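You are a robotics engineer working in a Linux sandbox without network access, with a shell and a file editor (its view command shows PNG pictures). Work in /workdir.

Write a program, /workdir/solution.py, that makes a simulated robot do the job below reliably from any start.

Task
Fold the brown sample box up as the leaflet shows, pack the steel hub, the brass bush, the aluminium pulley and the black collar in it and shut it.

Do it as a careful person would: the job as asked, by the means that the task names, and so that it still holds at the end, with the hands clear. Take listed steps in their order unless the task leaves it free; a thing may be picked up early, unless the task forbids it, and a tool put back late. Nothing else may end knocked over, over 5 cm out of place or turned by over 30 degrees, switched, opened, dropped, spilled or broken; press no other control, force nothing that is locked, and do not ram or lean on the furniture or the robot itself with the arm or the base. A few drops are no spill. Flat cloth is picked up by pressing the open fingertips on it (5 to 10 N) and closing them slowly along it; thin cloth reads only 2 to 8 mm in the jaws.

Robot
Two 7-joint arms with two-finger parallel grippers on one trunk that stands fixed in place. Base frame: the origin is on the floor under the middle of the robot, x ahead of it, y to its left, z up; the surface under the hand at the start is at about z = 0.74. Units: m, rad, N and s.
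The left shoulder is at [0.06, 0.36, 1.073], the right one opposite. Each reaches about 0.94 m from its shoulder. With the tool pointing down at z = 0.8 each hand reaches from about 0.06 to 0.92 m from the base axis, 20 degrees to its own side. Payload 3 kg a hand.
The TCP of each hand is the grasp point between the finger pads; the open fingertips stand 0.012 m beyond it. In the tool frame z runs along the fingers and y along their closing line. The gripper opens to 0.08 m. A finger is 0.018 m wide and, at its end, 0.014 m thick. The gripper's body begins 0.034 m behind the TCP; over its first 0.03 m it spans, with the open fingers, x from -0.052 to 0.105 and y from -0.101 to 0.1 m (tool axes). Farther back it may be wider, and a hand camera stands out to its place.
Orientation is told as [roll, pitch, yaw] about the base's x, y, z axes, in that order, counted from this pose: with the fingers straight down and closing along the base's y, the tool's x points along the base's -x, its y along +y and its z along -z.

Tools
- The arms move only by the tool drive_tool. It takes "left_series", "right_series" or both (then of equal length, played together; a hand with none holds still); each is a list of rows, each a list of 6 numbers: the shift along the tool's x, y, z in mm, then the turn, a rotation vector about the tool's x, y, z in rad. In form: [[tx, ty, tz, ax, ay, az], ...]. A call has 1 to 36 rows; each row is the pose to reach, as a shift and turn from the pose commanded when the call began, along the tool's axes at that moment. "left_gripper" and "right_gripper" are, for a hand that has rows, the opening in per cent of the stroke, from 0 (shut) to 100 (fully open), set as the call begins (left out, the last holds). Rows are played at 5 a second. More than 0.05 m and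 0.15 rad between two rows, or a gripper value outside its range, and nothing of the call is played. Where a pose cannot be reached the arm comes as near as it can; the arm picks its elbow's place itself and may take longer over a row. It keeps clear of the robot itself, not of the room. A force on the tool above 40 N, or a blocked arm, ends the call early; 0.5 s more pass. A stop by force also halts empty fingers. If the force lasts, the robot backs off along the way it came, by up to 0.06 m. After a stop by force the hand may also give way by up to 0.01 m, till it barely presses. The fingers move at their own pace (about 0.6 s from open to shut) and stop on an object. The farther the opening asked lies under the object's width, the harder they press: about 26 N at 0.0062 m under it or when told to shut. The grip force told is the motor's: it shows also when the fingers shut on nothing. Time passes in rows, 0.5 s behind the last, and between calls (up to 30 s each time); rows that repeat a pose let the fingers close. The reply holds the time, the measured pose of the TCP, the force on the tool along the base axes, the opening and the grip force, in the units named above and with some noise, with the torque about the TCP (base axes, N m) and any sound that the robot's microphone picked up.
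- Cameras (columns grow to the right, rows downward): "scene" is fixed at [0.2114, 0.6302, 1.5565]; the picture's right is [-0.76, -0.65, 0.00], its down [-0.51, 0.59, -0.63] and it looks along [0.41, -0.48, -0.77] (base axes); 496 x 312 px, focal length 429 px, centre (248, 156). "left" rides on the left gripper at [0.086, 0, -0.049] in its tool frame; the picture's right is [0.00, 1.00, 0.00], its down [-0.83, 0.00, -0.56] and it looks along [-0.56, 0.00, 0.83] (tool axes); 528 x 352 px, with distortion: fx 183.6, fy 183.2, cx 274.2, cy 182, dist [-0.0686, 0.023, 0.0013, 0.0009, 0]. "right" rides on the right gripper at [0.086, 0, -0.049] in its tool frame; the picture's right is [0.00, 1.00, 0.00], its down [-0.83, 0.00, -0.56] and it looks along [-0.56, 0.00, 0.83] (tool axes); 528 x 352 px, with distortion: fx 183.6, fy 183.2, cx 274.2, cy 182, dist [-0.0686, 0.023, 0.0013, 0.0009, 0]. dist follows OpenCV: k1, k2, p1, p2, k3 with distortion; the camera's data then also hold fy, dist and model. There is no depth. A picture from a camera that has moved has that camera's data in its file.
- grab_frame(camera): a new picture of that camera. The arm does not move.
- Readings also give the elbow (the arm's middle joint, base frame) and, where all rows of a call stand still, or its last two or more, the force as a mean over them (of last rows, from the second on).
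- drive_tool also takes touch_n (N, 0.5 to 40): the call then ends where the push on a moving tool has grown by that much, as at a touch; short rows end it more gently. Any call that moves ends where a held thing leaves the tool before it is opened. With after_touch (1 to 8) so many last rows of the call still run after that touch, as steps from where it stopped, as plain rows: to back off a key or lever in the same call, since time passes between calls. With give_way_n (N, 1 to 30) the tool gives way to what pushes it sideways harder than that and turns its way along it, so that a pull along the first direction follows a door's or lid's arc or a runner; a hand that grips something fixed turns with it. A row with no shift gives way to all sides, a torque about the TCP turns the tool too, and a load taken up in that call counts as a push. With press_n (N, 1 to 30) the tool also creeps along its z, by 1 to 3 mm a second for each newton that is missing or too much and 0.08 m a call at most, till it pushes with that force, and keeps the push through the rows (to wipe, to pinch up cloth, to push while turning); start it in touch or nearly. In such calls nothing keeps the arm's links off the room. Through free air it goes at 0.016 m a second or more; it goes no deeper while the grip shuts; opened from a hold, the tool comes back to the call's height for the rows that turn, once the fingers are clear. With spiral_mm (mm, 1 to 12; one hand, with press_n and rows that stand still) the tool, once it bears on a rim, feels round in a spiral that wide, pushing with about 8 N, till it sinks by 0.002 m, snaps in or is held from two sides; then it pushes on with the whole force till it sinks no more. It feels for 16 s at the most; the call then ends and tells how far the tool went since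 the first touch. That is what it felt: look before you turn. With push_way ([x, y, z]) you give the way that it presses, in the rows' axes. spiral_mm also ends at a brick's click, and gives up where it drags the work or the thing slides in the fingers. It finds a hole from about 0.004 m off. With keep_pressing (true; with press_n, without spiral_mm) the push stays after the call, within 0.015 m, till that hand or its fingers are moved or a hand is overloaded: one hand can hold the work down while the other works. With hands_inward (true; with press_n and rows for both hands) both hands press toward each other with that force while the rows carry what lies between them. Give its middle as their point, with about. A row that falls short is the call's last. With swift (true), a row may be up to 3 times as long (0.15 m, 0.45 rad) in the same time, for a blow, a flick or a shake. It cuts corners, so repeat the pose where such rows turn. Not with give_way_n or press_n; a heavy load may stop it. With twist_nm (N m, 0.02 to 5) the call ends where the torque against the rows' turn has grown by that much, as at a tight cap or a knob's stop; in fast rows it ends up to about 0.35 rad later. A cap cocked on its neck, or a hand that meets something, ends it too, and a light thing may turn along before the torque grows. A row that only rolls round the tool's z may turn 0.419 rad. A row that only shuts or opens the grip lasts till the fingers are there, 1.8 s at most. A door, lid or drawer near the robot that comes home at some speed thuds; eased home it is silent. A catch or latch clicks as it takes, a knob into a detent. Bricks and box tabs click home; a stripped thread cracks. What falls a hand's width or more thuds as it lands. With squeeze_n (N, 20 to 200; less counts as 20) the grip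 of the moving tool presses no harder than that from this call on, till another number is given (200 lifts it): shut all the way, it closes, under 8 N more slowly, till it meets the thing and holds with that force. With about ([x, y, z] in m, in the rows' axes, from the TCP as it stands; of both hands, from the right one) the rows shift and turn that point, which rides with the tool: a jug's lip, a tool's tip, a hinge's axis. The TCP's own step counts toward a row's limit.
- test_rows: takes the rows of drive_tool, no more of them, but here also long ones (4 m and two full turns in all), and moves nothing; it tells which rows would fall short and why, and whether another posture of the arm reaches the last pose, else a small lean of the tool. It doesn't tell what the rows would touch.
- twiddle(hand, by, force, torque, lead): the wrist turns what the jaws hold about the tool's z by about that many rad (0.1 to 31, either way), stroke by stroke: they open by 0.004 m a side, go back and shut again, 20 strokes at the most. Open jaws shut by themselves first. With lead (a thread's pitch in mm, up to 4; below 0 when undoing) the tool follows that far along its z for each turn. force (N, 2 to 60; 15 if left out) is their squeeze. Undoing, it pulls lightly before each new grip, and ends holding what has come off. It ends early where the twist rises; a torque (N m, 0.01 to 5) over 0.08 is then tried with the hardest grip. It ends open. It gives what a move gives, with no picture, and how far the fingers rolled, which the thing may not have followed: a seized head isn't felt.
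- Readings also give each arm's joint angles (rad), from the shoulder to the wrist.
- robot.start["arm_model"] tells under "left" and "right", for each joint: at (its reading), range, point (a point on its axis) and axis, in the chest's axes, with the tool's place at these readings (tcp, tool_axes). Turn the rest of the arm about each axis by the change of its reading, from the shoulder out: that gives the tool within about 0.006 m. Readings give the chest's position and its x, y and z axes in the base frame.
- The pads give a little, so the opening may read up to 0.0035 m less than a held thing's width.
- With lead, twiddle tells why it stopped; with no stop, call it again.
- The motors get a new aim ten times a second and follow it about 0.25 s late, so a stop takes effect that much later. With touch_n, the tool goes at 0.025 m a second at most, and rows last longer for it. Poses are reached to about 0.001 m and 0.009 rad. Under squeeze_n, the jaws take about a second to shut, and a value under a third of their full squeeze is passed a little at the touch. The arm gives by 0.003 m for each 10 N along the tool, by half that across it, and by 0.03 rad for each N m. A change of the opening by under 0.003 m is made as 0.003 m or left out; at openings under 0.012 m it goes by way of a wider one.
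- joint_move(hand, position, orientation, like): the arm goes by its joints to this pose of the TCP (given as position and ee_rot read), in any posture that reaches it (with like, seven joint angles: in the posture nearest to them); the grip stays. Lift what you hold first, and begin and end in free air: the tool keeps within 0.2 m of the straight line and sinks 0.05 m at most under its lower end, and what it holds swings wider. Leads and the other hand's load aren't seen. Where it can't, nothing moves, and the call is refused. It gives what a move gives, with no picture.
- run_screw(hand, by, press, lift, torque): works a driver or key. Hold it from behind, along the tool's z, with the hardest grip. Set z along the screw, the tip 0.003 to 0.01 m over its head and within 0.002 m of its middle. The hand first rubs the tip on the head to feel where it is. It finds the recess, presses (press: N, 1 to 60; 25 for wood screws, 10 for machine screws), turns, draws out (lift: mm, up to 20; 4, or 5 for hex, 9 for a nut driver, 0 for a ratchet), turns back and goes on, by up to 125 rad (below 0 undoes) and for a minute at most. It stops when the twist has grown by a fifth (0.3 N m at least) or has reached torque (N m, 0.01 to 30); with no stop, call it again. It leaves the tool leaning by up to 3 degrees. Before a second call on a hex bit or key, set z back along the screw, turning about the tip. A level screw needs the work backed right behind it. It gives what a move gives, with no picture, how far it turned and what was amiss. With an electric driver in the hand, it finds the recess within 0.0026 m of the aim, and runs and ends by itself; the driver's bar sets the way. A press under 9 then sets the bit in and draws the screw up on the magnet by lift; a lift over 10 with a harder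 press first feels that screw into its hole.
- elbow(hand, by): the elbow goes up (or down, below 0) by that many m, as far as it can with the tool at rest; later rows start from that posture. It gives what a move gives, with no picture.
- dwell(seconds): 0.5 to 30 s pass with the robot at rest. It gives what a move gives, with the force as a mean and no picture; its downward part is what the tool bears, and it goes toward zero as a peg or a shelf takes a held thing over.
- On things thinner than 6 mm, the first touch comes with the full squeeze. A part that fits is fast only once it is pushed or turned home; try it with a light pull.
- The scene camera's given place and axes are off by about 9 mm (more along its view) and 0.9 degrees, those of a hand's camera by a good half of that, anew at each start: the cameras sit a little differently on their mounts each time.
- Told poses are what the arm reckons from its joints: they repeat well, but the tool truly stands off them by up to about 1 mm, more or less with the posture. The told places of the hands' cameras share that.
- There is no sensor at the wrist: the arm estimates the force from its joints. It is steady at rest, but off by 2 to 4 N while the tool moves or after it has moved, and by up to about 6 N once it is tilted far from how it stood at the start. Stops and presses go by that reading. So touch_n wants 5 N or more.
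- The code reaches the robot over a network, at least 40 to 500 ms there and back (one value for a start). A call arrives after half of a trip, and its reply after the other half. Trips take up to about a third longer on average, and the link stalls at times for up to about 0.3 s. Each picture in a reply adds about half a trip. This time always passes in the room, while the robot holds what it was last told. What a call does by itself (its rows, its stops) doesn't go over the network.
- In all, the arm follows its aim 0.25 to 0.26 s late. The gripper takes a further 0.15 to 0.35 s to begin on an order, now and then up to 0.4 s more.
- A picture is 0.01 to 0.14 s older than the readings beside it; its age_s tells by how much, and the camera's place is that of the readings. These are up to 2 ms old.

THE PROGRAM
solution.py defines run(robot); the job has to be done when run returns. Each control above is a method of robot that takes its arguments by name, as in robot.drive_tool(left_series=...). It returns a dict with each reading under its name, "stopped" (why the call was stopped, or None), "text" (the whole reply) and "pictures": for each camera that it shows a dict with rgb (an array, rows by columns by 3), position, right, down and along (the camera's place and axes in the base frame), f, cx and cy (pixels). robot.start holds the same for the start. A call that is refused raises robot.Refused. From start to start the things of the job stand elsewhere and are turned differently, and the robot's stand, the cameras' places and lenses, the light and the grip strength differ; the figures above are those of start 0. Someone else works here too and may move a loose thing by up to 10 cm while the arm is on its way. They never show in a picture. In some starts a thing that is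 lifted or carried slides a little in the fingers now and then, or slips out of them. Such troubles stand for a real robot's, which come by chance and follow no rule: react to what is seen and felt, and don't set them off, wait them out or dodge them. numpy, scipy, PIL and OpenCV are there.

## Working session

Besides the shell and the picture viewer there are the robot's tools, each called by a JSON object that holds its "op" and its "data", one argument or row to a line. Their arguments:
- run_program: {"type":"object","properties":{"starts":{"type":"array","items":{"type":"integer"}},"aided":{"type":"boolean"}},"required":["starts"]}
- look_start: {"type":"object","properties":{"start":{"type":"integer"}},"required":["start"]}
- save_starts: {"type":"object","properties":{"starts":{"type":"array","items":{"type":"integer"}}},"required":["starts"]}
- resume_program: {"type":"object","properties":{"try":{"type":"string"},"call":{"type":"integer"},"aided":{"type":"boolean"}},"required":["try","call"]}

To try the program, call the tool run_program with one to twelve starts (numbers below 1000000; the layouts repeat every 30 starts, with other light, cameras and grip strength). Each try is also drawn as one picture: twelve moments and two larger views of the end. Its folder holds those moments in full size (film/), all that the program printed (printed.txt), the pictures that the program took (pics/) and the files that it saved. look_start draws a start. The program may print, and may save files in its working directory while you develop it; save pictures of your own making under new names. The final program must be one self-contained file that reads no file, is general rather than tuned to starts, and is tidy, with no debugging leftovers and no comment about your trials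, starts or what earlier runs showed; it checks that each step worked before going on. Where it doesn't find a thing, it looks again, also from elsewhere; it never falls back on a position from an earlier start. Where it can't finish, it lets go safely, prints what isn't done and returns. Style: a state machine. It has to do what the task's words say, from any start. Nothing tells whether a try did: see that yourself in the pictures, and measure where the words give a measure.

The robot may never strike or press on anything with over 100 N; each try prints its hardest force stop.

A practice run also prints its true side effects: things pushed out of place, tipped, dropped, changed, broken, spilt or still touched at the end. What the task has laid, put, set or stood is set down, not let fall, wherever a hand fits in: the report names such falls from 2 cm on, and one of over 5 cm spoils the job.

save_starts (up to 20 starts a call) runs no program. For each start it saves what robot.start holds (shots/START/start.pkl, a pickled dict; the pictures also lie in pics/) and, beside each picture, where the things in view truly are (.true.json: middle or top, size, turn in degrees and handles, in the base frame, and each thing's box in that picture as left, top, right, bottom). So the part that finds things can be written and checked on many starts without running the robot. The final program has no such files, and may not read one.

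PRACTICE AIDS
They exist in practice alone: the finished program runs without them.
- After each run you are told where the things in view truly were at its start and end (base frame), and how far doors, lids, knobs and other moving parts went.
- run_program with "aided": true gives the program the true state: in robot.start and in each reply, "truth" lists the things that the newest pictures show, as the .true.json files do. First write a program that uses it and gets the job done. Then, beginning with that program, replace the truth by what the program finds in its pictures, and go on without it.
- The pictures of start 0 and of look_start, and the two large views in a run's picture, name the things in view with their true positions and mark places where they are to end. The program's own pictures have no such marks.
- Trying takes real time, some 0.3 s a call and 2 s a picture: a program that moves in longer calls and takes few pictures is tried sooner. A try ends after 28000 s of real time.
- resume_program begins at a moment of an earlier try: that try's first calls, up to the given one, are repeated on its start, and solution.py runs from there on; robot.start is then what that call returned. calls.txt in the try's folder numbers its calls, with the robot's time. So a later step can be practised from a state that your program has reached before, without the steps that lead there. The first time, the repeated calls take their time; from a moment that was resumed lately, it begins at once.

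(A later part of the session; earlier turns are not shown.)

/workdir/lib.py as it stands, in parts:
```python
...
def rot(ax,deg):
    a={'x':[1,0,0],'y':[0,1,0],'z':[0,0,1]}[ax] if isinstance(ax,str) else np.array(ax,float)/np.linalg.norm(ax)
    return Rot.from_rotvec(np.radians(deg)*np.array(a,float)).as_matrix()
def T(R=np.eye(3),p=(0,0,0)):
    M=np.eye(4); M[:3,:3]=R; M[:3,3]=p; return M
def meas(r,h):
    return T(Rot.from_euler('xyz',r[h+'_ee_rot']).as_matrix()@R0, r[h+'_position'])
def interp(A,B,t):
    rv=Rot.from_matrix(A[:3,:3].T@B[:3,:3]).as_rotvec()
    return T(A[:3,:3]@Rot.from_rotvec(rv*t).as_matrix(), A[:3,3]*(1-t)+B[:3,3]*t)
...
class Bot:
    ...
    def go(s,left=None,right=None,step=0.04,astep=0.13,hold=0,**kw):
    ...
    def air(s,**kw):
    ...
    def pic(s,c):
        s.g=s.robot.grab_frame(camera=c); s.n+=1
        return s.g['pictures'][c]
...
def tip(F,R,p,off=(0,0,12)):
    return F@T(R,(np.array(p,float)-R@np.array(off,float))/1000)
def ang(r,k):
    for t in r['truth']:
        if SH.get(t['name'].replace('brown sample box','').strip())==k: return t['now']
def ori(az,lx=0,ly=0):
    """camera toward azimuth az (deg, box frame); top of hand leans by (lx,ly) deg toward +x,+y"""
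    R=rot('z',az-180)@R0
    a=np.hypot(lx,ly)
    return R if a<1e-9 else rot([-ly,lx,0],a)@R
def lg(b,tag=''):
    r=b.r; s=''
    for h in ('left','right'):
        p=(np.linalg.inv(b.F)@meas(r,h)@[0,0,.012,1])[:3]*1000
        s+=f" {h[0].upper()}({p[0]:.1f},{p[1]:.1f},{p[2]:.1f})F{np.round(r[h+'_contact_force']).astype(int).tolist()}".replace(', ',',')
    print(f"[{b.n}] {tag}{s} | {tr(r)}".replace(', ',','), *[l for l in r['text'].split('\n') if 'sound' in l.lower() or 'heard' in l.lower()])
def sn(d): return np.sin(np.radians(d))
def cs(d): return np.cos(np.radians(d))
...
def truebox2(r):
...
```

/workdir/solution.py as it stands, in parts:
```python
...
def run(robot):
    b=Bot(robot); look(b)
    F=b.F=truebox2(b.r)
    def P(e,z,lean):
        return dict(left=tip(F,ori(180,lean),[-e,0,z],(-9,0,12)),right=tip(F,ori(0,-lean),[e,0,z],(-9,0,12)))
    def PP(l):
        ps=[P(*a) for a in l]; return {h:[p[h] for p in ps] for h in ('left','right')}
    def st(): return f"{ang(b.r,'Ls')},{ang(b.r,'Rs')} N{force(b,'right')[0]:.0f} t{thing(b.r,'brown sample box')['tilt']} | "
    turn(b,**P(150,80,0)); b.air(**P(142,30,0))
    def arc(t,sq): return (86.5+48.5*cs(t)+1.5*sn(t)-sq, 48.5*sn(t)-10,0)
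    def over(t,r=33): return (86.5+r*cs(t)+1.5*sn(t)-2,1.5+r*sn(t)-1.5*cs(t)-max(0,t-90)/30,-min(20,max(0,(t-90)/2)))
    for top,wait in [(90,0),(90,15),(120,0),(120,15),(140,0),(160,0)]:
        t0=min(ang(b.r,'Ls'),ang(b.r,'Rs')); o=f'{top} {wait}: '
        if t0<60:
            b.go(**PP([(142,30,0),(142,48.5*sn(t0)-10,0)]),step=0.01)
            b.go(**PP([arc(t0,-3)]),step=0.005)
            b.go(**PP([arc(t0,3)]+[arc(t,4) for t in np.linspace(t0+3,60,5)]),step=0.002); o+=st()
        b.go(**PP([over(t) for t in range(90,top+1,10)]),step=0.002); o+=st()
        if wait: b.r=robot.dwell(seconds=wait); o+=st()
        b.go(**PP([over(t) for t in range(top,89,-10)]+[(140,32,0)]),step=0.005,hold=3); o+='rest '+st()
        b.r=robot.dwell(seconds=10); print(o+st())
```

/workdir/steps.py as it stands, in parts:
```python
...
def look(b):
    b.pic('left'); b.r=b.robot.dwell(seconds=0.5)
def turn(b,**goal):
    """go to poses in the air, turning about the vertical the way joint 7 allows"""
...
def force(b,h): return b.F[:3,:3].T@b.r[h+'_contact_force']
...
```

{"op": "resume_program", "data": {
  "try": "039_start13",
  "call": 78,
  "aided": true
}}

```text
start 13: the program ran to its end; ended at 352 s after 44 calls; force stops 5, the hardest at 61 N; side effects: none; picture: runs/040_start13/film.png
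truly, at the start (base frame, m): brown sample box middle [0.508, 0.151, 0.741], turned 0.0 degrees; steel hub middle [0.575, -0.122, 0.75], turned 137.0 degrees; brown sample box inside top [0.508, 0.153, 0.743], turned 0.0 degrees; brass bush middle [0.431, -0.043, 0.75], turned -177.0 degrees; aluminium pulley middle [0.55, -0.251, 0.75], turned -21.0 degrees; black collar middle [0.46, -0.185, 0.748], turned 71.0 degrees; brown sample box back wall middle [0.508, 0.252, 0.741], turned to -0.0 degrees (shut 90.0, open 0.0); brown sample box right back ear middle [0.618, 0.252, 0.741], turned to 0.0 degrees (shut 90.0, open 0.0); brown sample box right side middle [0.619, 0.152, 0.741], turned to 0.0 degrees (shut 90.0, open 0.0); brown sample box lid middle [0.508, 0.348, 0.741], turned to 0.0 degrees (shut 90.0, open 0.0); brown sample box right lid wing middle [0.608, 0.351, 0.741], turned to 0.0 degrees (shut 90.0, open 0.0); brown sample box left back ear middle [0.398, 0.251, 0.741], turned to 0.0 degrees (shut 90.0, open 0.0); brown sample box left side middle [0.398, 0.151, 0.741], turned to 0.0 degrees (shut 90.0, open 0.0); brown sample box left lid wing middle [0.407, 0.35, 0.741], turned to 0.0 degrees (shut 90.0, open 0.0); brown sample box front wall middle [0.509, 0.051, 0.741], turned to -0.0 degrees (shut 90.0, open 0.0); brown sample box right front ear middle [0.619, 0.049, 0.741], turned to -0.0 degrees (shut 90.0, open 0.0)
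truly, at the end (base frame, m): brown sample box middle [0.532, 0.101, 0.742], turned -24.0 degrees; steel hub middle [0.699, -0.329, 0.75], turned -134.0 degrees; brown sample box inside top [0.533, 0.103, 0.743], turned -24.0 degrees; brass bush middle [0.619, -0.329, 0.75], turned -82.0 degrees; black collar middle [0.399, -0.329, 0.748], turned 161.0 degrees; brown sample box left side middle [0.431, 0.146, 0.746], turned to 10.7 degrees (shut 90.0, open 0.0); brown sample box left front ear middle [0.39, 0.052, 0.746], turned to -0.0 degrees (shut 90.0, open 0.0); brown sample box right front ear middle [0.589, -0.036, 0.755], turned to 7.0 degrees (shut 90.0, open 0.0); brown sample box right side middle [0.631, 0.057, 0.751], turned to 24.1 degrees (shut 90.0, open 0.0); brown sample box front wall middle [0.491, 0.009, 0.742], turned to 0.8 degrees (shut 90.0, open 0.0); brown sample box left back ear middle [0.472, 0.237, 0.746], turned to 0.8 degrees (shut 90.0, open 0.0); brown sample box right back ear middle [0.672, 0.149, 0.751], turned to -0.1 degrees (shut 90.0, open 0.0); brown sample box wall top middle [0.48, -0.016, 0.742], turned to -0.0 degrees (shut 90.0, open 0.0); brown sample box inner wall middle [0.469, -0.041, 0.743], turned to 0.0 degrees (shut 90.0, open 0.0); brown sample box back wall middle [0.573, 0.193, 0.742], turned to -0.0 degrees (shut 90.0, open 0.0); brown sample box left lid wing middle [0.521, 0.324, 0.742], turned to 1.0 degrees (shut 90.0, open 0.0)
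truly, parts that move: brown sample box back wall turns from 90 (shut) to 0 (open) degrees: -0 at the start, -0 to 1.7 on the way, -0 at the end; brown sample box right back ear turns from 90 (shut) to 0 (open) degrees: 0 at the start, -0.1 to 0 on the way, -0.1 at the end; brown sample box right side turns from 90 (shut) to 0 (open) degrees: 0 at the start, 0 to 37.3 on the way, 24.1 at the end; brown sample box lid turns from 90 (shut) to 0 (open) degrees: 0 at the start, 0 to 0 on the way, -0 at the end; brown sample box right lid wing turns from 90 (shut) to 0 (open) degrees: 0 at the start, 0 to 0 on the way, 0 at the end; brown sample box left back ear turns from 90 (shut) to 0 (open) degrees: 0 at the start, 0 to 0.8 on the way, 0.8 at the end; brown sample box left side turns from 90 (shut) to 0 (open) degrees: 0 at the start, 0 to 37.7 on the way, 10.7 at the end; brown sample box left lid wing turns from 90 (shut) to 0 (open) degrees: 0 at the start, 0 to 1 on the way, 1 at the end
resync {'left': array([0.009, 0.006])}
90 0: 10.9,15.3 N-2 t0 | 10.9,15.3 N-0 t0 | rest 10.9,15.3 N-3 t0 | 10.9,15.3 N-3 t0 | 
STOPPED stopped in row 5 (left hand): the force on the tool passed its limit at 43 N (the readings are from after the stop); the commanded pose is now the measured one
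90 15: 10.7,15.3 N0 t0 | 10.7,15.3 N-1 t0 | 10.7,15.3 N-1 t0 | rest 10.7,15.3 N-1 t0 | 10.7,15.3 N-2 t0 | 
STOPPED stopped in row 5 (left hand): the force on the tool passed its limit at 61 N (the readings are from after the stop); the commanded pose is now the measured one
120 0: 10.7,15.6 N-0 t0 | 10.7,15.6 N-2 t0 | rest 10.7,15.6 N-3 t0 | 10.7,15.6 N-3 t0 | 
STOPPED stopped in row 5 (left hand): the force on the tool passed its limit at 40 N (the readings are from after the stop); the commanded pose is now the measured one
STOPPED stopped in row 5 (left hand): the force on the tool passed its limit at 40 N (the readings are from after the stop); the commanded pose is now the measured one
120 15: 4.4,15.6 N-1 t4 | 11.3,24.2 N-1 t0 | 11.3,24.2 N-1 t0 | rest 11.3,24.2 N-2 t0 | 11.3,24.2 N-2 t0 | 
STOPPED stopped in row 5 (left hand): the force on the tool passed its limit at 52 N (the readings are from after the stop); the commanded pose is now the measured one
140 0: 10.7,24.2 N-0 t0 | 10.7,24.2 N-0 t0 | rest 10.7,24.2 N-1 t0 | 10.7,24.2 N-1 t0 | 
160 0: 10.7,24.1 N1 t0 | 10.7,24.1 N-1 t0 | rest 10.7,24.1 N-4 t0 | 10.7,24.1 N-4 t0 |
```

View /workdir/runs/040_start13/film.png

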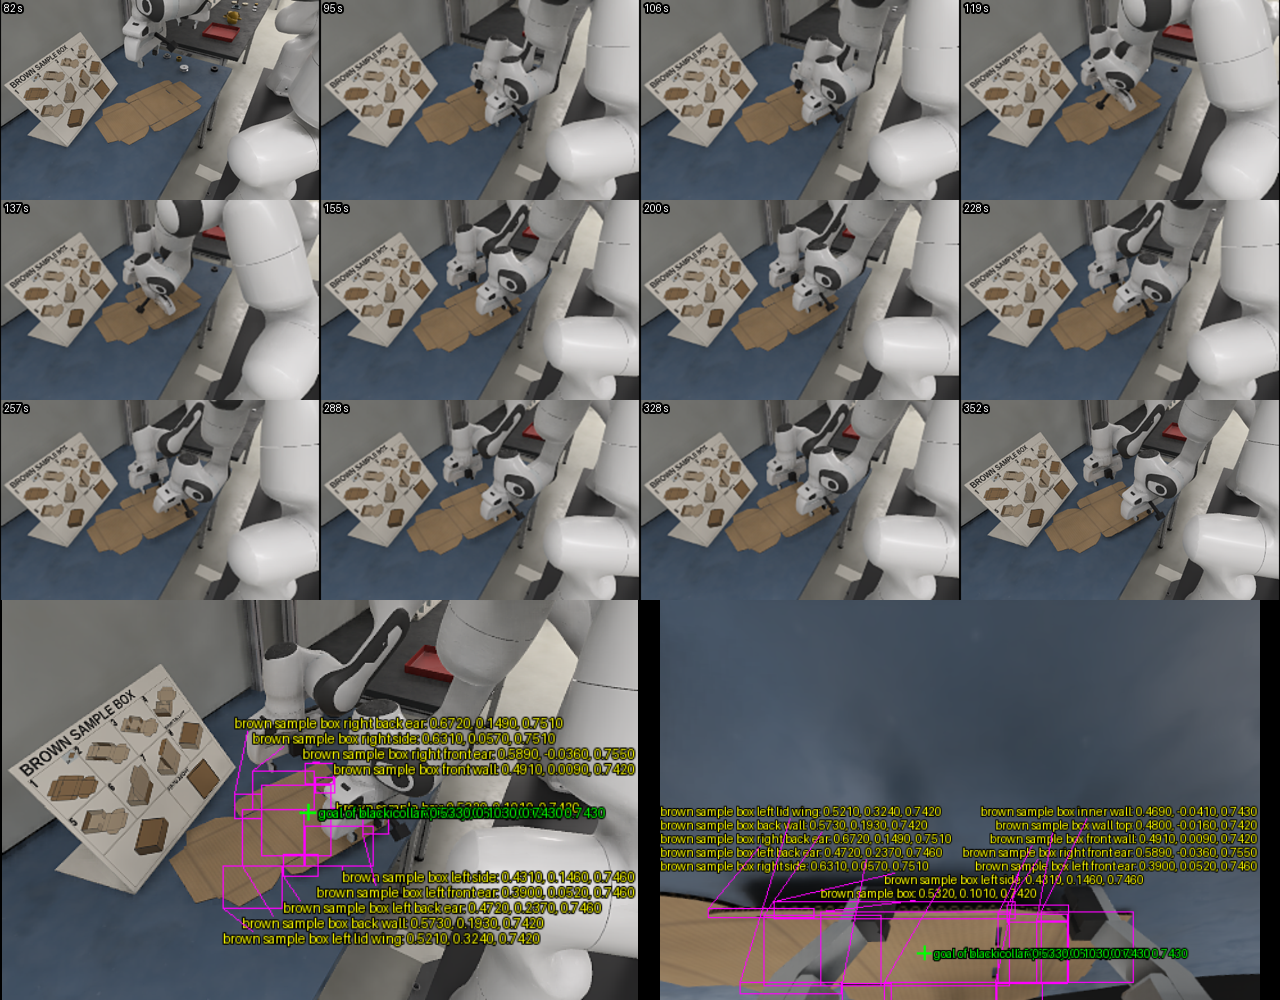

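```bash
cd /workdir && python3 - <<'EOF'
s=open('solution.py').read()
s=s.replace("    turn(b,**P(150,80,0)); b.air(**P(142,30,0))\n","    lg(b,'a'); turn(b,**P(150,80,0)); lg(b,'b'); b.air(**P(150,60,0)); lg(b,'c')\n")
s=s.replace("        if t0<60:\n","        F=b.F=truebox2(b.r); b.air(**P(145,32,0))\n        if t0<60:\n")
s=s.replace("b.go(**PP([(142,30,0),(142,48.5*sn(t0)-10,0)]),step=0.01)","b.go(**PP([(142,30,0),(142,max(3,48.5*sn(t0)-10),0)]),step=0.005); lg(b,'d')")
s=s.replace("48.5*sn(t)-10,0)\n","max(3,48.5*sn(t)-10),0)\n")
s=s.replace("step=0.002); o+=st()\n        b.go(**PP([over","step=0.001); o+=st()\n            if ang(b.r,'Ls')<40: lg(b,'fail'); return\n        b.go(**PP([over")
open('solution.py','w').write(s)
EOF
```

```text
(no output)
```

{"op": "resume_program", "data": {
  "try": "039_start13",
  "call": 78,
  "aided": true
}}

```text
start 13: the program ran to its end; ended at 347 s after 44 calls; force stops 0; side effects: none; picture: runs/041_start13/film.png
truly, at the start (base frame, m): brown sample box middle [0.508, 0.151, 0.741], turned 0.0 degrees; steel hub middle [0.575, -0.122, 0.75], turned 137.0 degrees; brown sample box inside top [0.508, 0.153, 0.743], turned 0.0 degrees; brass bush middle [0.431, -0.043, 0.75], turned -177.0 degrees; aluminium pulley middle [0.55, -0.251, 0.75], turned -21.0 degrees; black collar middle [0.46, -0.185, 0.748], turned 71.0 degrees; brown sample box back wall middle [0.508, 0.252, 0.741], turned to -0.0 degrees (shut 90.0, open 0.0); brown sample box right back ear middle [0.618, 0.252, 0.741], turned to 0.0 degrees (shut 90.0, open 0.0); brown sample box right side middle [0.619, 0.152, 0.741], turned to 0.0 degrees (shut 90.0, open 0.0); brown sample box lid middle [0.508, 0.348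, 0.741], turned to 0.0 degrees (shut 90.0, open 0.0); brown sample box right lid wing middle [0.608, 0.351, 0.741], turned to 0.0 degrees (shut 90.0, open 0.0); brown sample box left back ear middle [0.398, 0.251, 0.741], turned to 0.0 degrees (shut 90.0, open 0.0); brown sample box left side middle [0.398, 0.151, 0.741], turned to 0.0 degrees (shut 90.0, open 0.0); brown sample box left lid wing middle [0.407, 0.35, 0.741], turned to 0.0 degrees (shut 90.0, open 0.0); brown sample box front wall middle [0.509, 0.051, 0.741], turned to -0.0 degrees (shut 90.0, open 0.0); brown sample box right front ear middle [0.619, 0.049, 0.741], turned to -0.0 degrees (shut 90.0, open 0.0)
truly, at the end (base frame, m): brown sample box middle [0.509, 0.057, 0.742], turned -25.0 degrees; steel hub middle [0.699, -0.329, 0.75], turned -134.0 degrees; brown sample box inside top [0.51, 0.058, 0.743], turned -25.0 degrees; brass bush middle [0.619, -0.329, 0.75], turned -82.0 degrees; black collar middle [0.399, -0.329, 0.748], turned 161.0 degrees; brown sample box right side middle [0.59, 0.019, 0.766], turned to 83.9 degrees (shut 90.0, open 0.0); brown sample box left side middle [0.428, 0.094, 0.766], turned to 83.8 degrees (shut 90.0, open 0.0); brown sample box right back ear middle [0.635, 0.108, 0.765], turned to -7.0 degrees (shut 90.0, open 0.0); brown sample box left back ear middle [0.467, 0.186, 0.765], turned to -8.1 degrees (shut 90.0, open 0.0); brown sample box left front ear middle [0.381, 0.003, 0.765], turned to -8.0 degrees (shut 90.0, open 0.0); brown sample box right front ear middle [0.55, -0.075, 0.765], turned to -6.8 degrees (shut 90.0, open 0.0); brown sample box back wall middle [0.552, 0.148, 0.742], turned to -0.0 degrees (shut 90.0, open 0.0); brown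 sample box front wall middle [0.466, -0.035, 0.742], turned to 0.0 degrees (shut 90.0, open 0.0); brown sample box wall top middle [0.455, -0.06, 0.742], turned to 0.1 degrees (shut 90.0, open 0.0); brown sample box right lid wing middle [0.684, 0.195, 0.742], turned to 0.0 degrees (shut 90.0, open 0.0); brown sample box left lid wing middle [0.502, 0.28, 0.742], turned to 0.1 degrees (shut 90.0, open 0.0)
truly, parts that move: brown sample box back wall turns from 90 (shut) to 0 (open) degrees: -0 at the start, -0.2 to 0.1 on the way, -0 at the end; brown sample box right back ear turns from 90 (shut) to 0 (open) degrees: 0 at the start, -16.4 to 0 on the way, -7 at the end; brown sample box right side turns from 90 (shut) to 0 (open) degrees: 0 at the start, 0 to 145 on the way, 83.9 at the end; brown sample box lid turns from 90 (shut) to 0 (open) degrees: 0 at the start, 0 to 0 on the way, -0 at the end; brown sample box right lid wing turns from 90 (shut) to 0 (open) degrees: 0 at the start, 0 to 0 on the way, 0 at the end; brown sample box left back ear turns from 90 (shut) to 0 (open) degrees: 0 at the start, -18 to 0 on the way, -8.1 at the end; brown sample box left side turns from 90 (shut) to 0 (open) degrees: 0 at the start, 0 to 146 on the way, 83.8 at the end; brown sample box left lid wing turns from 90 (shut) to 0 (open) degrees: 0 at the start, 0 to 0.1 on the way, 0.1 at the end
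[1] a L(-30.7,21.4,5.1)F[-5,1,26] R(168.6,15.6,61.7)F[-2,3,0] | box[0.523,0.052,0.741] y-25.0 t0 Ls=14.1 Rs=14.1
resync {'left': array([0.01 , 0.011])}
[3] b L(-159.0,0.7,80.3)F[1,-1,-2] R(158.6,0.2,79.5)F[0,3,2] | box[0.513,0.057,0.742] y-25.0 t0 Ls=14.1 Rs=14.1
[4] c L(-159.3,-0.2,60.7)F[0,-1,2] R(157.8,0.1,59.9)F[-2,1,1] | box[0.513,0.057,0.742] y-25.0 t0 Ls=14.1 Rs=14.1
[6] d L(-151.0,0.2,3.2)F[2,-1,1] R(150.2,-0.2,2.4)F[-1,3,1] | box[0.513,0.057,0.742] y-25.0 t0 Rs=14.1 Ls=14.1
90 0: 59.4,63.5 N6 t0 | 90.7,90.7 N6 t0 | rest 45.1,45.6 N-3 t0 | 45.1,45.6 N-3 t0 | 
[13] d L(-150.8,0.3,24.7)F[1,-1,-1] R(150.9,0.5,23.7)F[-1,2,1] | box[0.513,0.057,0.742] y-25.0 t0 Rs=45.6 Ls=45.1
90 15: 63.4,67.1 N2 t1 | 92.3,91.9 N5 t0 | 92.6,93.0 N5 t0 | rest 53.8,54.0 N-2 t0 | 53.8,54.0 N-2 t0 | 
[19] d L(-150.6,0.4,29.8)F[-1,-1,0] R(149.7,0.3,29.5)F[0,1,2] | box[0.512,0.057,0.742] y-25.0 t0 Rs=54.0 Ls=53.8
120 0: 65.3,66.5 N1 t0 | 122.8,123.8 N3 t0 | rest 63.6,63.9 N-3 t0 | 63.6,63.9 N-3 t0 | 
120 15: 123.2,124.6 N2 t0 | 123.5,125.0 N1 t0 | rest 73.1,74.0 N-3 t0 | 73.1,74.0 N-3 t0 | 
140 0: 138.5,138.1 N5 t0 | rest 77.9,78.4 N-1 t0 | 77.9,78.4 N-1 t0 | 
160 0: 146.0,145.0 N11 t0 | rest 83.8,83.9 N-2 t0 | 83.8,83.9 N-2 t0 |
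```

```bash
cd /workdir
cat >> steps.py <<'EOF'
def angs(b): return ' '.join(f"{k}{ang(b.r,k)}" for k in 'Ls Rs Lf Rf Lb Rb F Top In B Lid Lw Rw Fl'.split() if ang(b.r,k) is not None and abs(ang(b.r,k))>0.9)
def sides(b,top=140,wait=20):
    F=b.F=truebox2(b.r)
    def P(e,z,lean):
        return dict(left=tip(F,ori(180,lean),[-e,0,z],(-9,0,12)),right=tip(F,ori(0,-lean),[e,0,z],(-9,0,12)))
    def PP(l):
        ps=[P(*a) for a in l]; return {h:[p[h] for p in ps] for h in ('left','right')}
    turn(b,**P(150,80,0)); b.air(**P(142,30,0))
    def arc(t,sq): return (86.5+48.5*cs(t)+1.5*sn(t)-sq, max(3,48.5*sn(t)-10),0)
    def over(t,r=33): return (86.5+r*cs(t)+1.5*sn(t)-2,1.5+r*sn(t)-1.5*cs(t)-max(0,t-90)/30,-min(20,max(0,(t-90)/2)))
    b.go(**PP([(142,3,0),arc(14,-3)]),step=0.005)
    b.go(**PP([arc(14,3)]+[arc(t,4) for t in np.linspace(17,60,5)]),step=0.001)
    b.go(**PP([over(t) for t in range(90,top+1,10)]),step=0.002); b.r=b.robot.dwell(seconds=wait); print('over',angs(b))
    b.go(**PP([over(t) for t in range(top,89,-10)]+[(110,32,0),(120,80,0)]),step=0.005); print('rest',angs(b))
def hold(b,h,F,az,x,y,depth=7):
    def Hd(z): return tip(F,ori(az),[x,y,z])
    b.air(**{h:Hd(20),h+'_gripper':100}); b.go(**{h:[Hd(10),Hd(6)]}); b.go(**{h:Hd(2)},step=0.0007); b.go(**{h:Hd(3-depth-2)},step=0.002)
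    return Hd
def ears(b,sy,top=145,wait=10):
    F=b.F=truebox2(b.r); w,h=('right','left') if sy<0 else ('left','right'); az=-90 if sy<0 else 90
    def W(sx,t,z=12,gap=0,r=40):
        u=np.array([-sx*sn(t),sy*cs(t)]); n=np.array([sx*cs(t),sy*sn(t)])
        c=np.array([sx*88,sy*73.2])+r*u+n*(1.5+gap+14*abs(n[0])+9*abs(n[1]))
        return tip(F,ori(az),[*c,z])
    turn(b,**{h:tip(F,ori(-az),[0,-sy*115,80]),w:W(1,-8,80,10)})
    Hd=hold(b,h,F,-az,0,-sy*115); lg(b,'hold')
    for sx in (1,-1):
        b.air(**{w:[W(sx,-8,65,10)],w+'_gripper':0}); b.go(**{w:W(sx,-8,12,10)},step=0.01)
        b.go(**{w:[W(sx,t) for t in np.linspace(-8,top,32)]}); print('over',angs(b),force(b,w).round()); b.r=b.robot.dwell(seconds=wait)
        b.go(**{w:[W(sx,t) for t in np.linspace(top,65,10)]+[W(sx,65,65)]},step=0.015); lg(b,'rest')
    b.go(**{h:[Hd(5),Hd(80)]})
EOF
cat > solution.py <<'EOF'
import sys; sys.path.insert(0,'/workdir')
from steps import *
def run(robot):
    b=Bot(robot); look(b); lg(b)
    sides(b); ears(b,-1); ears(b,1)
EOF
```

```text
(no output)
```

{"op": "resume_program", "data": {
  "try": "039_start13",
  "call": 79,
  "aided": true
}}

```text
start 13: the program crashed; ended at 142 s after 2 calls; force stops 0; side effects: none; picture: runs/042_start13/film.png
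truly, at the start (base frame, m): brown sample box middle [0.508, 0.151, 0.741], turned 0.0 degrees; steel hub middle [0.575, -0.122, 0.75], turned 137.0 degrees; brown sample box inside top [0.508, 0.153, 0.743], turned 0.0 degrees; brass bush middle [0.431, -0.043, 0.75], turned -177.0 degrees; aluminium pulley middle [0.55, -0.251, 0.75], turned -21.0 degrees; black collar middle [0.46, -0.185, 0.748], turned 71.0 degrees; brown sample box back wall middle [0.508, 0.252, 0.741], turned to -0.0 degrees (shut 90.0, open 0.0); brown sample box right back ear middle [0.618, 0.252, 0.741], turned to 0.0 degrees (shut 90.0, open 0.0); brown sample box right side middle [0.619, 0.152, 0.741], turned to 0.0 degrees (shut 90.0, open 0.0); brown sample box lid middle [0.508, 0.348, 0.741], turned to 0.0 degrees (shut 90.0, open 0.0); brown sample box right lid wing middle [0.608, 0.351, 0.741], turned to 0.0 degrees (shut 90.0, open 0.0); brown sample box left back ear middle [0.398, 0.251, 0.741], turned to 0.0 degrees (shut 90.0, open 0.0); brown sample box left side middle [0.398, 0.151, 0.741], turned to 0.0 degrees (shut 90.0, open 0.0); brown sample box left lid wing middle [0.407, 0.35, 0.741], turned to 0.0 degrees (shut 90.0, open 0.0); brown sample box front wall middle [0.509, 0.051, 0.741], turned to -0.0 degrees (shut 90.0, open 0.0); brown sample box right front ear middle [0.619, 0.049, 0.741], turned to -0.0 degrees (shut 90.0, open 0.0)
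truly, at the end (base frame, m): brown sample box middle [0.522, 0.053, 0.742], turned -25.0 degrees; steel hub middle [0.699, -0.329, 0.75], turned -134.0 degrees; brown sample box inside top [0.523, 0.054, 0.743], turned -25.0 degrees; brass bush middle [0.619, -0.329, 0.75], turned -82.0 degrees; aluminium pulley middle [0.55, -0.251, 0.75], turned -21.0 degrees; black collar middle [0.399, -0.329, 0.748], turned 161.0 degrees; brown sample box right side middle [0.622, 0.006, 0.747], turned to 14.1 degrees (shut 90.0, open 0.0); brown sample box left side middle [0.422, 0.099, 0.747], turned to 14.1 degrees (shut 90.0, open 0.0); brown sample box back wall middle [0.565, 0.144, 0.742], turned to -0.0 degrees (shut 90.0, open 0.0); brown sample box right back ear middle [0.664, 0.097, 0.747], turned to 0.0 degrees (shut 90.0, open 0.0); brown sample box left back ear middle [0.465, 0.19, 0.747], turned to 0.0 degrees (shut 90.0, open 0.0); brown sample box right front ear middle [0.578, -0.087, 0.747], turned to 0.0 degrees (shut 90.0, open 0.0); brown sample box front wall middle [0.479, -0.039, 0.742], turned to 0.0 degrees (shut 90.0, open 0.0); brown sample box left front ear middle [0.379, 0.006, 0.747], turned to 0.0 degrees (shut 90.0, open 0.0); brown sample box wall top middle [0.468, -0.064, 0.742], turned to -0.0 degrees (shut 90.0, open 0.0); brown sample box lid middle [0.605, 0.23, 0.741], turned to 0.0 degrees (shut 90.0, open 0.0)
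truly, parts that move: brown sample box back wall turns from 90 (shut) to 0 (open) degrees: -0 at the start, -0 to -0 on the way, -0 at the end; brown sample box right back ear turns from 90 (shut) to 0 (open) degrees: 0 at the start, 0 to 0 on the way, 0 at the end; brown sample box right side turns from 90 (shut) to 0 (open) degrees: 0 at the start, 0 to 14.2 on the way, 14.1 at the end; brown sample box lid turns from 90 (shut) to 0 (open) degrees: 0 at the start, 0 to 0 on the way, 0 at the end; brown sample box right lid wing turns from 90 (shut) to 0 (open) degrees: 0 at the start, 0 to 0 on the way, 0 at the end; brown sample box left back ear turns from 90 (shut) to 0 (open) degrees: 0 at the start, 0 to 0 on the way, 0 at the end; brown sample box left side turns from 90 (shut) to 0 (open) degrees: 0 at the start, 0 to 14.1 on the way, 14.1 at the end; brown sample box left lid wing turns from 90 (shut) to 0 (open) degrees: 0 at the start, 0 to 0 on the way, 0 at the end
Traceback (most recent call last):
  File "solution.py", line 4, in run
    b=Bot(robot); look(b); lg(b)
                           ~~^^^
  File "/workdir/lib.py", line 95, in lg
    p=(np.linalg.inv(b.F)@meas(r,h)@[0,0,.012,1])[:3]*1000
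                     ^^^
AttributeError: 'Bot' object has no attribute 'F'
```

```bash
cd /workdir && cat >> steps.py <<'EOF'
def look(b,c='scene'):
    b.pic(c); b.r=b.robot.dwell(seconds=0.5); b.F=truebox2(b.r)
EOF
```

```text
(no output)
```

{"op": "resume_program", "data": {
  "try": "039_start13",
  "call": 79,
  "aided": true
}}

```text
start 13: the program ran to its end; ended at 309 s after 43 calls; force stops 2, the hardest at 40 N; side effects: none; picture: runs/043_start13/film.png
truly, at the start (base frame, m): brown sample box middle [0.508, 0.151, 0.741], turned 0.0 degrees; steel hub middle [0.575, -0.122, 0.75], turned 137.0 degrees; brown sample box inside top [0.508, 0.153, 0.743], turned 0.0 degrees; brass bush middle [0.431, -0.043, 0.75], turned -177.0 degrees; aluminium pulley middle [0.55, -0.251, 0.75], turned -21.0 degrees; black collar middle [0.46, -0.185, 0.748], turned 71.0 degrees; brown sample box back wall middle [0.508, 0.252, 0.741], turned to -0.0 degrees (shut 90.0, open 0.0); brown sample box right back ear middle [0.618, 0.252, 0.741], turned to 0.0 degrees (shut 90.0, open 0.0); brown sample box right side middle [0.619, 0.152, 0.741], turned to 0.0 degrees (shut 90.0, open 0.0); brown sample box lid middle [0.508, 0.348, 0.741], turned to 0.0 degrees (shut 90.0, open 0.0); brown sample box right lid wing middle [0.608, 0.351, 0.741], turned to 0.0 degrees (shut 90.0, open 0.0); brown sample box left back ear middle [0.398, 0.251, 0.741], turned to 0.0 degrees (shut 90.0, open 0.0); brown sample box left side middle [0.398, 0.151, 0.741], turned to 0.0 degrees (shut 90.0, open 0.0); brown sample box left lid wing middle [0.407, 0.35, 0.741], turned to 0.0 degrees (shut 90.0, open 0.0); brown sample box front wall middle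 [0.509, 0.051, 0.741], turned to -0.0 degrees (shut 90.0, open 0.0); brown sample box right front ear middle [0.619, 0.049, 0.741], turned to -0.0 degrees (shut 90.0, open 0.0)
truly, at the end (base frame, m): brown sample box middle [0.447, 0.101, 0.742], turned -31.0 degrees; steel hub middle [0.699, -0.329, 0.75], turned -134.0 degrees; brown sample box inside top [0.448, 0.102, 0.743], turned -31.0 degrees; black collar middle [0.399, -0.329, 0.748], turned 161.0 degrees; brown sample box lid middle [0.548, 0.269, 0.741], turned to 0.1 degrees (shut 90.0, open 0.0); brown sample box back wall middle [0.499, 0.187, 0.742], turned to -0.0 degrees (shut 90.0, open 0.0); brown sample box front wall middle [0.395, 0.014, 0.742], turned to -0.5 degrees (shut 90.0, open 0.0); brown sample box right front ear middle [0.468, -0.031, 0.766], turned to 7.3 degrees (shut 90.0, open 0.0); brown sample box right back ear middle [0.567, 0.144, 0.766], turned to 18.9 degrees (shut 90.0, open 0.0); brown sample box wall top middle [0.381, -0.009, 0.742], turned to 0.8 degrees (shut 90.0, open 0.0); brown sample box left back ear middle [0.422, 0.233, 0.765], turned to -0.9 degrees (shut 90.0, open 0.0); brown sample box inner wall middle [0.367, -0.032, 0.742], turned to 1.1 degrees (shut 90.0, open 0.0); brown sample box right side middle [0.524, 0.055, 0.766], turned to 83.6 degrees (shut 90.0, open 0.0); brown sample box left front ear middle [0.317, 0.059, 0.766], turned to -1.0 degrees (shut 90.0, open 0.0); brown sample box right lid wing middle [0.636, 0.22, 0.742], turned to 0.1 degrees (shut 90.0, open 0.0); brown sample box left lid wing middle [0.464, 0.323, 0.742], turned to 0.1 degrees (shut 90.0, open 0.0)
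truly, parts that move: brown sample box back wall turns from 90 (shut) to 0 (open) degrees: -0 at the start, -1.3 to -0 on the way, -0 at the end; brown sample box right back ear turns from 90 (shut) to 0 (open) degrees: 0 at the start, -8.3 to 20.5 on the way, 18.9 at the end; brown sample box right side turns from 90 (shut) to 0 (open) degrees: 0 at the start, 0 to 140 on the way, 83.6 at the end; brown sample box lid turns from 90 (shut) to 0 (open) degrees: 0 at the start, 0 to 1 on the way, 0.1 at the end; brown sample box right lid wing turns from 90 (shut) to 0 (open) degrees: 0 at the start, 0 to 0.1 on the way, 0.1 at the end; brown sample box left back ear turns from 90 (shut) to 0 (open) degrees: 0 at the start, -7.8 to 0 on the way, -0.9 at the end; brown sample box left side turns from 90 (shut) to 0 (open) degrees: 0 at the start, 0 to 139.8 on the way, 82.9 at the end; brown sample box left lid wing turns from 90 (shut) to 0 (open) degrees: 0 at the start, 0 to 0.1 on the way, 0.1 at the end
[1]  L(-30.8,21.3,62.1)F[2,0,-2] R(169.7,15.3,61.3)F[-1,2,1] | box[0.522,0.053,0.742] y-25.0 t0 Rs=14.1 Ls=14.1
over Ls139.8 Rs140.0 Lf-7.5 Rf-8.0 Lb-7.8 Rb-8.3
rest Ls83.4 Rs83.5 Lf-1.0 Rf-1.0
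[13] hold L(0.4,114.6,2.7)F[-6,1,23] R(118.7,-108.7,80.8)F[-1,2,0] | box[0.522,0.053,0.741] y-25.0 t0 Rf=-1.0 Rb=-0.9 Lb=-0.9 Rs=83.5 Ls=83.3
STOPPED stopped in row 19 (right hand): the force on the tool passed its limit at 40 N (the readings are from after the stop); the commanded pose is now the measured one
over Ls83.1 Rs89.7 Rf13.5 Rb-1.2 Top1.0 In1.3 [-1.  2.  0.]
[17] rest L(0.9,120.8,2.9)F[1,-2,1] R(59.0,-105.0,64.3)F[-1,2,-1] | box[0.502,0.118,0.742] y-41.0 t0 Rb=-1.5 Rf=11.4 Rs=82.0 Lb=-0.9 Ls=83.0 Top=1.0 In=1.2
SHORT 20 right 0.012 0.008 2 [0.141, 0.675, 0.559, 2.149, -0.742, 0.522, 0.136]
over Ls83.0 Rs82.0 Lf-1.0 Rf11.4 Rb-1.5 Top1.0 In1.2 [-2. -0.  0.]
SHORT 21 right 0.0116 0.006 2 [-0.023, 0.442, 0.688, 2.379, -0.618, 0.497, 0.044]
[21] rest L(0.8,120.9,2.9)F[0,-2,-1] R(-53.7,-114.9,65.3)F[-1,1,-2] | box[0.503,0.117,0.742] y-41.0 t0 Rb=-1.5 In=1.2 Top=1.0 Rf=11.4 Rs=82.0 Lb=-0.9 Ls=83.0 Lf=-1.0
SHORT 22 left 0.0108 0.015 3 [0.442, 0.386, -0.072, 2.217, 0.056, 0.543, -1.695]
resync {'left': array([0.01 , 0.019]), 'right': array([0.011, 0.008])}
[28] hold L(119.4,108.2,80.1)F[4,-1,0] R(0.6,-115.2,3.7)F[-5,-5,26] | box[0.504,0.117,0.742] y-41.0 t0 Top=1.0 In=1.2 Rb=-1.5 Rf=11.4 Lf=-1.0 Rs=82.0 Ls=83.0 Lb=-0.9
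STOPPED stopped in row 22 (left hand): the force on the tool passed its limit at 40 N (the readings are from after the stop); the commanded pose is now the measured one
over Ls83.0 Rs89.1 Lf-1.0 Rf8.4 Rb20.2 In1.2 B-1.3 Lid1.0 [ 1. -0.  0.]
[32] rest L(58.5,104.7,65.6)F[2,-1,-1] R(-4.1,-117.7,4.8)F[-1,1,1] | box[0.447,0.101,0.742] y-31.0 t0 F=-0.5 Top=0.8 Rb=18.9 Rf=7.3 In=1.1 Rs=83.6 Lf=-1.0 Ls=82.9 Lb=-0.9
over Ls82.9 Rs83.6 Lf-1.0 Rf7.3 Rb18.9 In1.1 [2. 1. 1.]
[36] rest L(-58.5,104.7,65.8)F[1,-2,-3] R(-3.7,-117.9,4.7)F[0,2,0] | box[0.447,0.101,0.742] y-31.0 t0 F=-0.5 Top=0.8 Rf=7.3 In=1.1 Rs=83.6 Lf=-1.0 Rb=18.9 Lb=-0.9 Ls=82.9
SHORT 37 right 0.0116 0.028 2 [0.093, 0.45, 0.693, 2.265, -0.524, 0.576, 0.305]
```

```bash
cd /workdir && cat >> steps.py <<'EOF'
def ears(b,sy,top=148,wait=10):
    F=b.F=truebox2(b.r); w,h=('right','left') if sy<0 else ('left','right'); az=-90 if sy<0 else 90
    def W(sx,t,z=12,gap=0,r=40):
        u=np.array([-sx*sn(t),sy*cs(t)]); n=np.array([sx*cs(t),sy*sn(t)]); l=np.interp(t,[40,90],[14,2])
        c=np.array([sx*87.5,sy*73.2])+r*u+n*(1.5+gap)
        return tip(F,ori(np.degrees(np.arctan2(n[1],n[0])),*(l*n)),[*c,z+l*0.16],(-9,0,12))
    turn(b,**{h:tip(F,ori(-az),[0,-sy*115,80]),w:W(1,0,80,12)})
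    Hd=hold(b,h,F,-az,0,-sy*115); lg(b,'hold')
    for sx in (1,-1):
        turn(b,**{w:W(sx,0,65,12)}); b.go(**{w:W(sx,0,11,12),w+'_gripper':0},step=0.01)
        o=''
        for a,c in ((0,30),(30,60),(60,100),(100,top)):
            b.go(**{w:[W(sx,t,11) for t in np.linspace(a,c,8)]},step=0.004); o+=f"{angs(b)} {force(b,w).round()} | "
            if b.r['stopped']: print(o); raise SystemExit
        print(o); b.r=b.robot.dwell(seconds=wait)
        b.go(**{w:[W(sx,t,11) for t in np.linspace(top,70,10)]+[W(sx,70,65)]},step=0.015); lg(b,'rest')
    b.go(**{h:[Hd(5),Hd(80)]})
EOF
sed -n '88,92p' runs/043_start13/calls.txt
cat > solution.py <<'EOF'
import sys; sys.path.insert(0,'/workdir')
from steps import *
def run(robot):
    b=Bot(robot); look(b); lg(b)
    ears(b,-1); ears(b,1)
EOF
```

```text
88 186.5 s dwell
89 192.3 s drive_tool
90 196.0 s drive_tool
91 197.2 s drive_tool
92 198.3 s drive_tool
```

{"op": "resume_program", "data": {
  "try": "043_start13",
  "call": 88,
  "aided": true
}}

```text
start 13: the program ran to its end; ended at 342 s after 47 calls; force stops 0; side effects: none; picture: runs/044_start13/film.png
truly, at the start (base frame, m): brown sample box middle [0.508, 0.151, 0.741], turned 0.0 degrees; steel hub middle [0.575, -0.122, 0.75], turned 137.0 degrees; brown sample box inside top [0.508, 0.153, 0.743], turned 0.0 degrees; brass bush middle [0.431, -0.043, 0.75], turned -177.0 degrees; aluminium pulley middle [0.55, -0.251, 0.75], turned -21.0 degrees; black collar middle [0.46, -0.185, 0.748], turned 71.0 degrees; brown sample box back wall middle [0.508, 0.252, 0.741], turned to -0.0 degrees (shut 90.0, open 0.0); brown sample box right back ear middle [0.618, 0.252, 0.741], turned to 0.0 degrees (shut 90.0, open 0.0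); brown sample box right side middle [0.619, 0.152, 0.741], turned to 0.0 degrees (shut 90.0, open 0.0); brown sample box lid middle [0.508, 0.348, 0.741], turned to 0.0 degrees (shut 90.0, open 0.0); brown sample box right lid wing middle [0.608, 0.351, 0.741], turned to 0.0 degrees (shut 90.0, open 0.0); brown sample box left back ear middle [0.398, 0.251, 0.741], turned to 0.0 degrees (shut 90.0, open 0.0); brown sample box left side middle [0.398, 0.151, 0.741], turned to 0.0 degrees (shut 90.0, open 0.0); brown sample box left lid wing middle [0.407, 0.35, 0.741], turned to 0.0 degrees (shut 90.0, open 0.0); brown sample box front wall middle [0.509, 0.051, 0.741], turned to -0.0 degrees (shut 90.0, open 0.0); brown sample box right front ear middle [0.619, 0.049, 0.741], turned to -0.0 degrees (shut 90.0, open 0.0)
truly, at the end (base frame, m): brown sample box middle [0.54, 0.109, 0.742], turned -34.0 degrees; brown sample box inside top [0.541, 0.11, 0.743], turned -34.0 degrees; black collar middle [0.399, -0.329, 0.748], turned 161.0 degrees; brown sample box left back ear middle [0.527, 0.207, 0.771], turned to 88.6 degrees (shut 90.0, open 0.0); brown sample box wall top middle [0.468, 0.003, 0.742], turned to 1.3 degrees (shut 90.0, open 0.0); brown sample box front wall middle [0.483, 0.026, 0.742], turned to -0.0 degrees (shut 90.0, open 0.0); brown sample box back wall middle [0.597, 0.192, 0.741], turned to -0.0 degrees (shut 90.0, open 0.0); brown sample box inner wall middle [0.453, -0.019, 0.743], turned to 1.3 degrees (shut 90.0, open 0.0); brown sample box right front ear middle [0.548, -0.018, 0.767], turned to 23.2 degrees (shut 90.0, open 0.0); brown sample box left front ear middle [0.406, 0.076, 0.765], turned to -1.0 degrees (shut 90.0,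 open 0.0); brown sample box left side middle [0.464, 0.161, 0.765], turned to 77.3 degrees (shut 90.0, open 0.0); brown sample box right back ear middle [0.633, 0.135, 0.768], turned to 88.2 degrees (shut 90.0, open 0.0); brown sample box left lid wing middle [0.569, 0.33, 0.742], turned to 0.8 degrees (shut 90.0, open 0.0); brown sample box lid middle [0.65, 0.271, 0.742], turned to 0.0 degrees (shut 90.0, open 0.0); brown sample box right side middle [0.614, 0.059, 0.766], turned to 83.2 degrees (shut 90.0, open 0.0); brown sample box right lid wing middle [0.735, 0.217, 0.742], turned to 0.1 degrees (shut 90.0, open 0.0)
truly, parts that move: brown sample box back wall turns from 90 (shut) to 0 (open) degrees: -0 at the start, -0.5 to 2.4 on the way, -0 at the end; brown sample box right back ear turns from 90 (shut) to 0 (open) degrees: 0 at the start, -8.3 to 148.5 on the way, 88.2 at the end; brown sample box right side turns from 90 (shut) to 0 (open) degrees: 0 at the start, 0 to 140 on the way, 83.2 at the end; brown sample box lid turns from 90 (shut) to 0 (open) degrees: 0 at the start, 0 to 0.1 on the way, 0 at the end; brown sample box right lid wing turns from 90 (shut) to 0 (open) degrees: 0 at the start, 0 to 0.1 on the way, 0.1 at the end; brown sample box left back ear turns from 90 (shut) to 0 (open) degrees: 0 at the start, -7.8 to 148.8 on the way, 88.6 at the end; brown sample box left side turns from 90 (shut) to 0 (open) degrees: 0 at the start, 0 to 139.8 on the way, 77.3 at the end; brown sample box left lid wing turns from 90 (shut) to 0 (open) degrees: 0 at the start, 0 to 0.9 on the way, 0.8 at the end
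[1]  L(-70.0,-0.6,21.7)F[-5,0,7] R(70.7,0.3,22.1)F[4,0,6] | box[0.523,0.053,0.741] y-25.0 t0 Rs=140.0 Ls=139.8 Rb=-8.3 Lf=-7.5 Lb=-7.8 Rf=-8.0
resync {'left': array([0.003, 0.004]), 'right': array([0.004, 0.008])}
[7] hold L(0.3,115.0,2.6)F[-5,2,21] R(109.8,-113.3,80.0)F[-2,1,1] | box[0.518,0.048,0.742] y-43.0 t0 Lb=-3.6 Rf=-1.1 Rs=83.2 Lw=0.9 Rb=-1.2 Ls=72.7
Ls72.7 Rs83.2 Rf-1.1 Lb-3.6 Rb-1.2 [-1.  2.  1.] | Ls72.7 Rs98.4 Rf29.2 Lb-3.1 Rb-1.2 F-2.9 Top1.3 [  6. -10.   0.] | Ls72.7 Rs101.4 Rf45.0 Lb-1.4 Rb-1.3 F-9.8 Top5.4 In2.1 B2.4 [  5. -29.  12.] | Ls72.7 Rs100.0 Rf48.4 Lb-1.4 Rb-1.4 F-9.5 Top5.2 In2.0 B2.3 [  3. -23.  11.] | 
[14] rest L(1.5,116.8,2.7)F[0,5,20] R(53.7,-96.6,65.3)F[-1,2,-1] | box[0.54,0.11,0.741] y-34.0 t0 Rf=27.8 Rb=-1.4 Rs=91.7 Lb=-1.4 Ls=72.7 In=1.4 Top=1.4
Ls72.7 Rs91.6 Lf-1.0 Rf27.8 Lb-1.4 Rb-1.4 Top1.3 In1.4 [-3.  1.  1.] | Ls72.7 Rs83.6 Lf-1.0 Rf27.8 Lb-1.4 Rb-1.4 Top1.3 In1.4 [-3. -1.  0.] | Ls72.7 Rs83.6 Lf-1.0 Rf27.8 Lb-1.4 Rb-1.4 Top1.3 In1.4 [-3. -0.  1.] | Ls72.7 Rs83.6 Lf-1.0 Rf27.8 Lb-1.4 Rb-1.4 Top1.3 In1.4 [-1. -0.  1.] | 
[21] rest L(2.3,115.8,2.7)F[2,2,18] R(-53.5,-96.4,65.1)F[0,1,0] | box[0.54,0.108,0.741] y-34.0 t0 In=1.4 Top=1.3 Rb=-1.4 Lb=-1.4 Rs=83.6 Lf=-1.0 Ls=72.7 Rf=27.8
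[27] hold L(109.3,113.3,81.0)F[0,-2,-1] R(0.4,-114.5,3.5)F[-7,-5,27] | box[0.539,0.108,0.742] y-34.0 t0 Top=1.3 In=1.4 Rb=-1.4 Rf=24.8 Lf=-1.0 Rs=83.2 Ls=72.7
Ls72.7 Rs83.4 Lf-1.0 Rf24.6 Rb30.6 Top1.3 In1.4 [ 4. -0. -3.] | Ls72.7 Rs83.1 Lf-1.0 Rf24.5 Rb60.5 Top1.3 In1.3 [ 3.  1. -0.] | Rs82.6 Lf-1.0 Rf24.2 Lb-1.4 Rb101.7 Top1.3 In1.3 [ 2.  2. -1.] | Ls72.7 Rs83.0 Lf-1.0 Rf23.6 Lb-1.4 Rb148.5 Top1.3 In1.3 [ 1. -1. -0.] | 
[34] rest L(53.1,96.4,65.2)F[1,-2,-1] R(0.5,-113.7,3.5)F[-5,-3,25] | box[0.54,0.109,0.742] y-34.0 t0 Top=1.3 In=1.3 Rb=88.2 Rf=23.5 Lf=-1.0 Rs=83.0 Ls=72.7
Ls82.6 Rs83.2 Lf-1.0 Rf23.2 Lb31.3 Top1.3 In1.3 [-2.  2. -2.] | Ls83.0 Lf-1.0 Rf23.2 Lb61.7 Rb88.2 Top1.3 In1.3 [-1.  2. -1.] | Ls83.9 Lf-1.0 Rf23.2 Lb103.5 Rb88.2 Top1.3 In1.3 [ 2.  2. -1.] | Ls77.5 Rs83.2 Lf-1.0 Rf23.2 Lb148.5 Rb88.2 Top1.3 In1.3 [ 2.  1. -2.] | 
[41] rest L(-53.6,97.0,64.9)F[-1,0,0] R(0.8,-113.3,3.5)F[-3,-2,25] | box[0.541,0.109,0.742] y-34.0 t0 Top=1.3 In=1.3 Lb=88.6 Rf=23.2 Lf=-1.0 Ls=77.3 Rb=88.2 Lw=0.8
```

```bash
cd /workdir
cat >> steps.py <<'EOF'
def walk(b,w,E,hinge,L,top,N=9,lean=2,up=4,v=0,k='F'):
    def W(e1,z1,e2,z2):
        R=rot('z',np.degrees((e2-e1)/100))@rot('x',np.degrees((z1-z2)/100))@ori(0,-lean)
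        return tip(E,R,[(e1+e2)/2,v,(z1+z2)/2],(-9,0,12))
    def at(): return (np.linalg.inv(E)@meas(b.r,w)@[-.009,0,.012,1])[:3]*1000
    def n(): return E[:3,0]@b.r[w+'_contact_force']
    def st():
        p=at(); return f"{p[0]:.1f},{p[2]:.1f} N{n():.0f} {ang(b.r,k)} | "
    e=hinge+L+4
    turn(b,**{w:W(e+10,70,e+14,70)}); b.air(**{w:W(e,20,e+4,21),w+'_gripper':100})
    b.go(**{w:[W(e,10,e+4,11),W(e,5,e+4,6),W(e,4,e+4,5)]})
    z0=0.4-(at()[2]-4.5); n0=n()
    b.go(**{w:W(e,z0,e+4,z0+1)},step=0.0006)
    o=st(); e-=7; b.go(**{w:W(e,z0,e+4,z0+1)},step=0.0006)
    for i in range(4):
        if n()>N-1: break
        e-=min(3,(N-n())/1.2); b.go(**{w:W(e,z0,e+4,z0+1)},step=0.0006)
    o+=st()
    b.go(**{w:W(e,z0+up,e+4,z0)},step=0.0006)
    b.go(**{w:[W(e,z0+up,e,z0),W(e+4,z0+up,e,z0)]},step=0.0005); o+=st()
    t0=np.degrees(3/L)
    def arc(t):
        x=e+L*(cs(t)-1)+1.5*sn(t); z=L*(sn(t)-sn(t0)); return W(x+4,z0+up+z,x,z0+z)
    b.go(**{w:[arc(t) for t in np.linspace(t0,top,20)]},step=0.003); o+=st()
    print(o,angs(b))
    return W
EOF
cat > solution.py <<'EOF'
import sys; sys.path.insert(0,'/workdir')
from steps import *
def run(robot):
    b=Bot(robot); look(b); lg(b)
    ears(b,-1,140); ears(b,1,140)
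    look(b); F=b.F
    turn(b,left=tip(F,ori(90),[0,40,80]),right=tip(F,ori(270),[0,-190,80]))
    Hd=hold(b,'left',F,90,0,40); lg(b,'hold')
    W=walk(b,'right',F@T(rot('z',-90)),76.6,102.4,35,N=7)
    b.go(right=W(190,50,190,50),step=0.005); lg(b,'rest')
EOF
```

```text
(no output)
```

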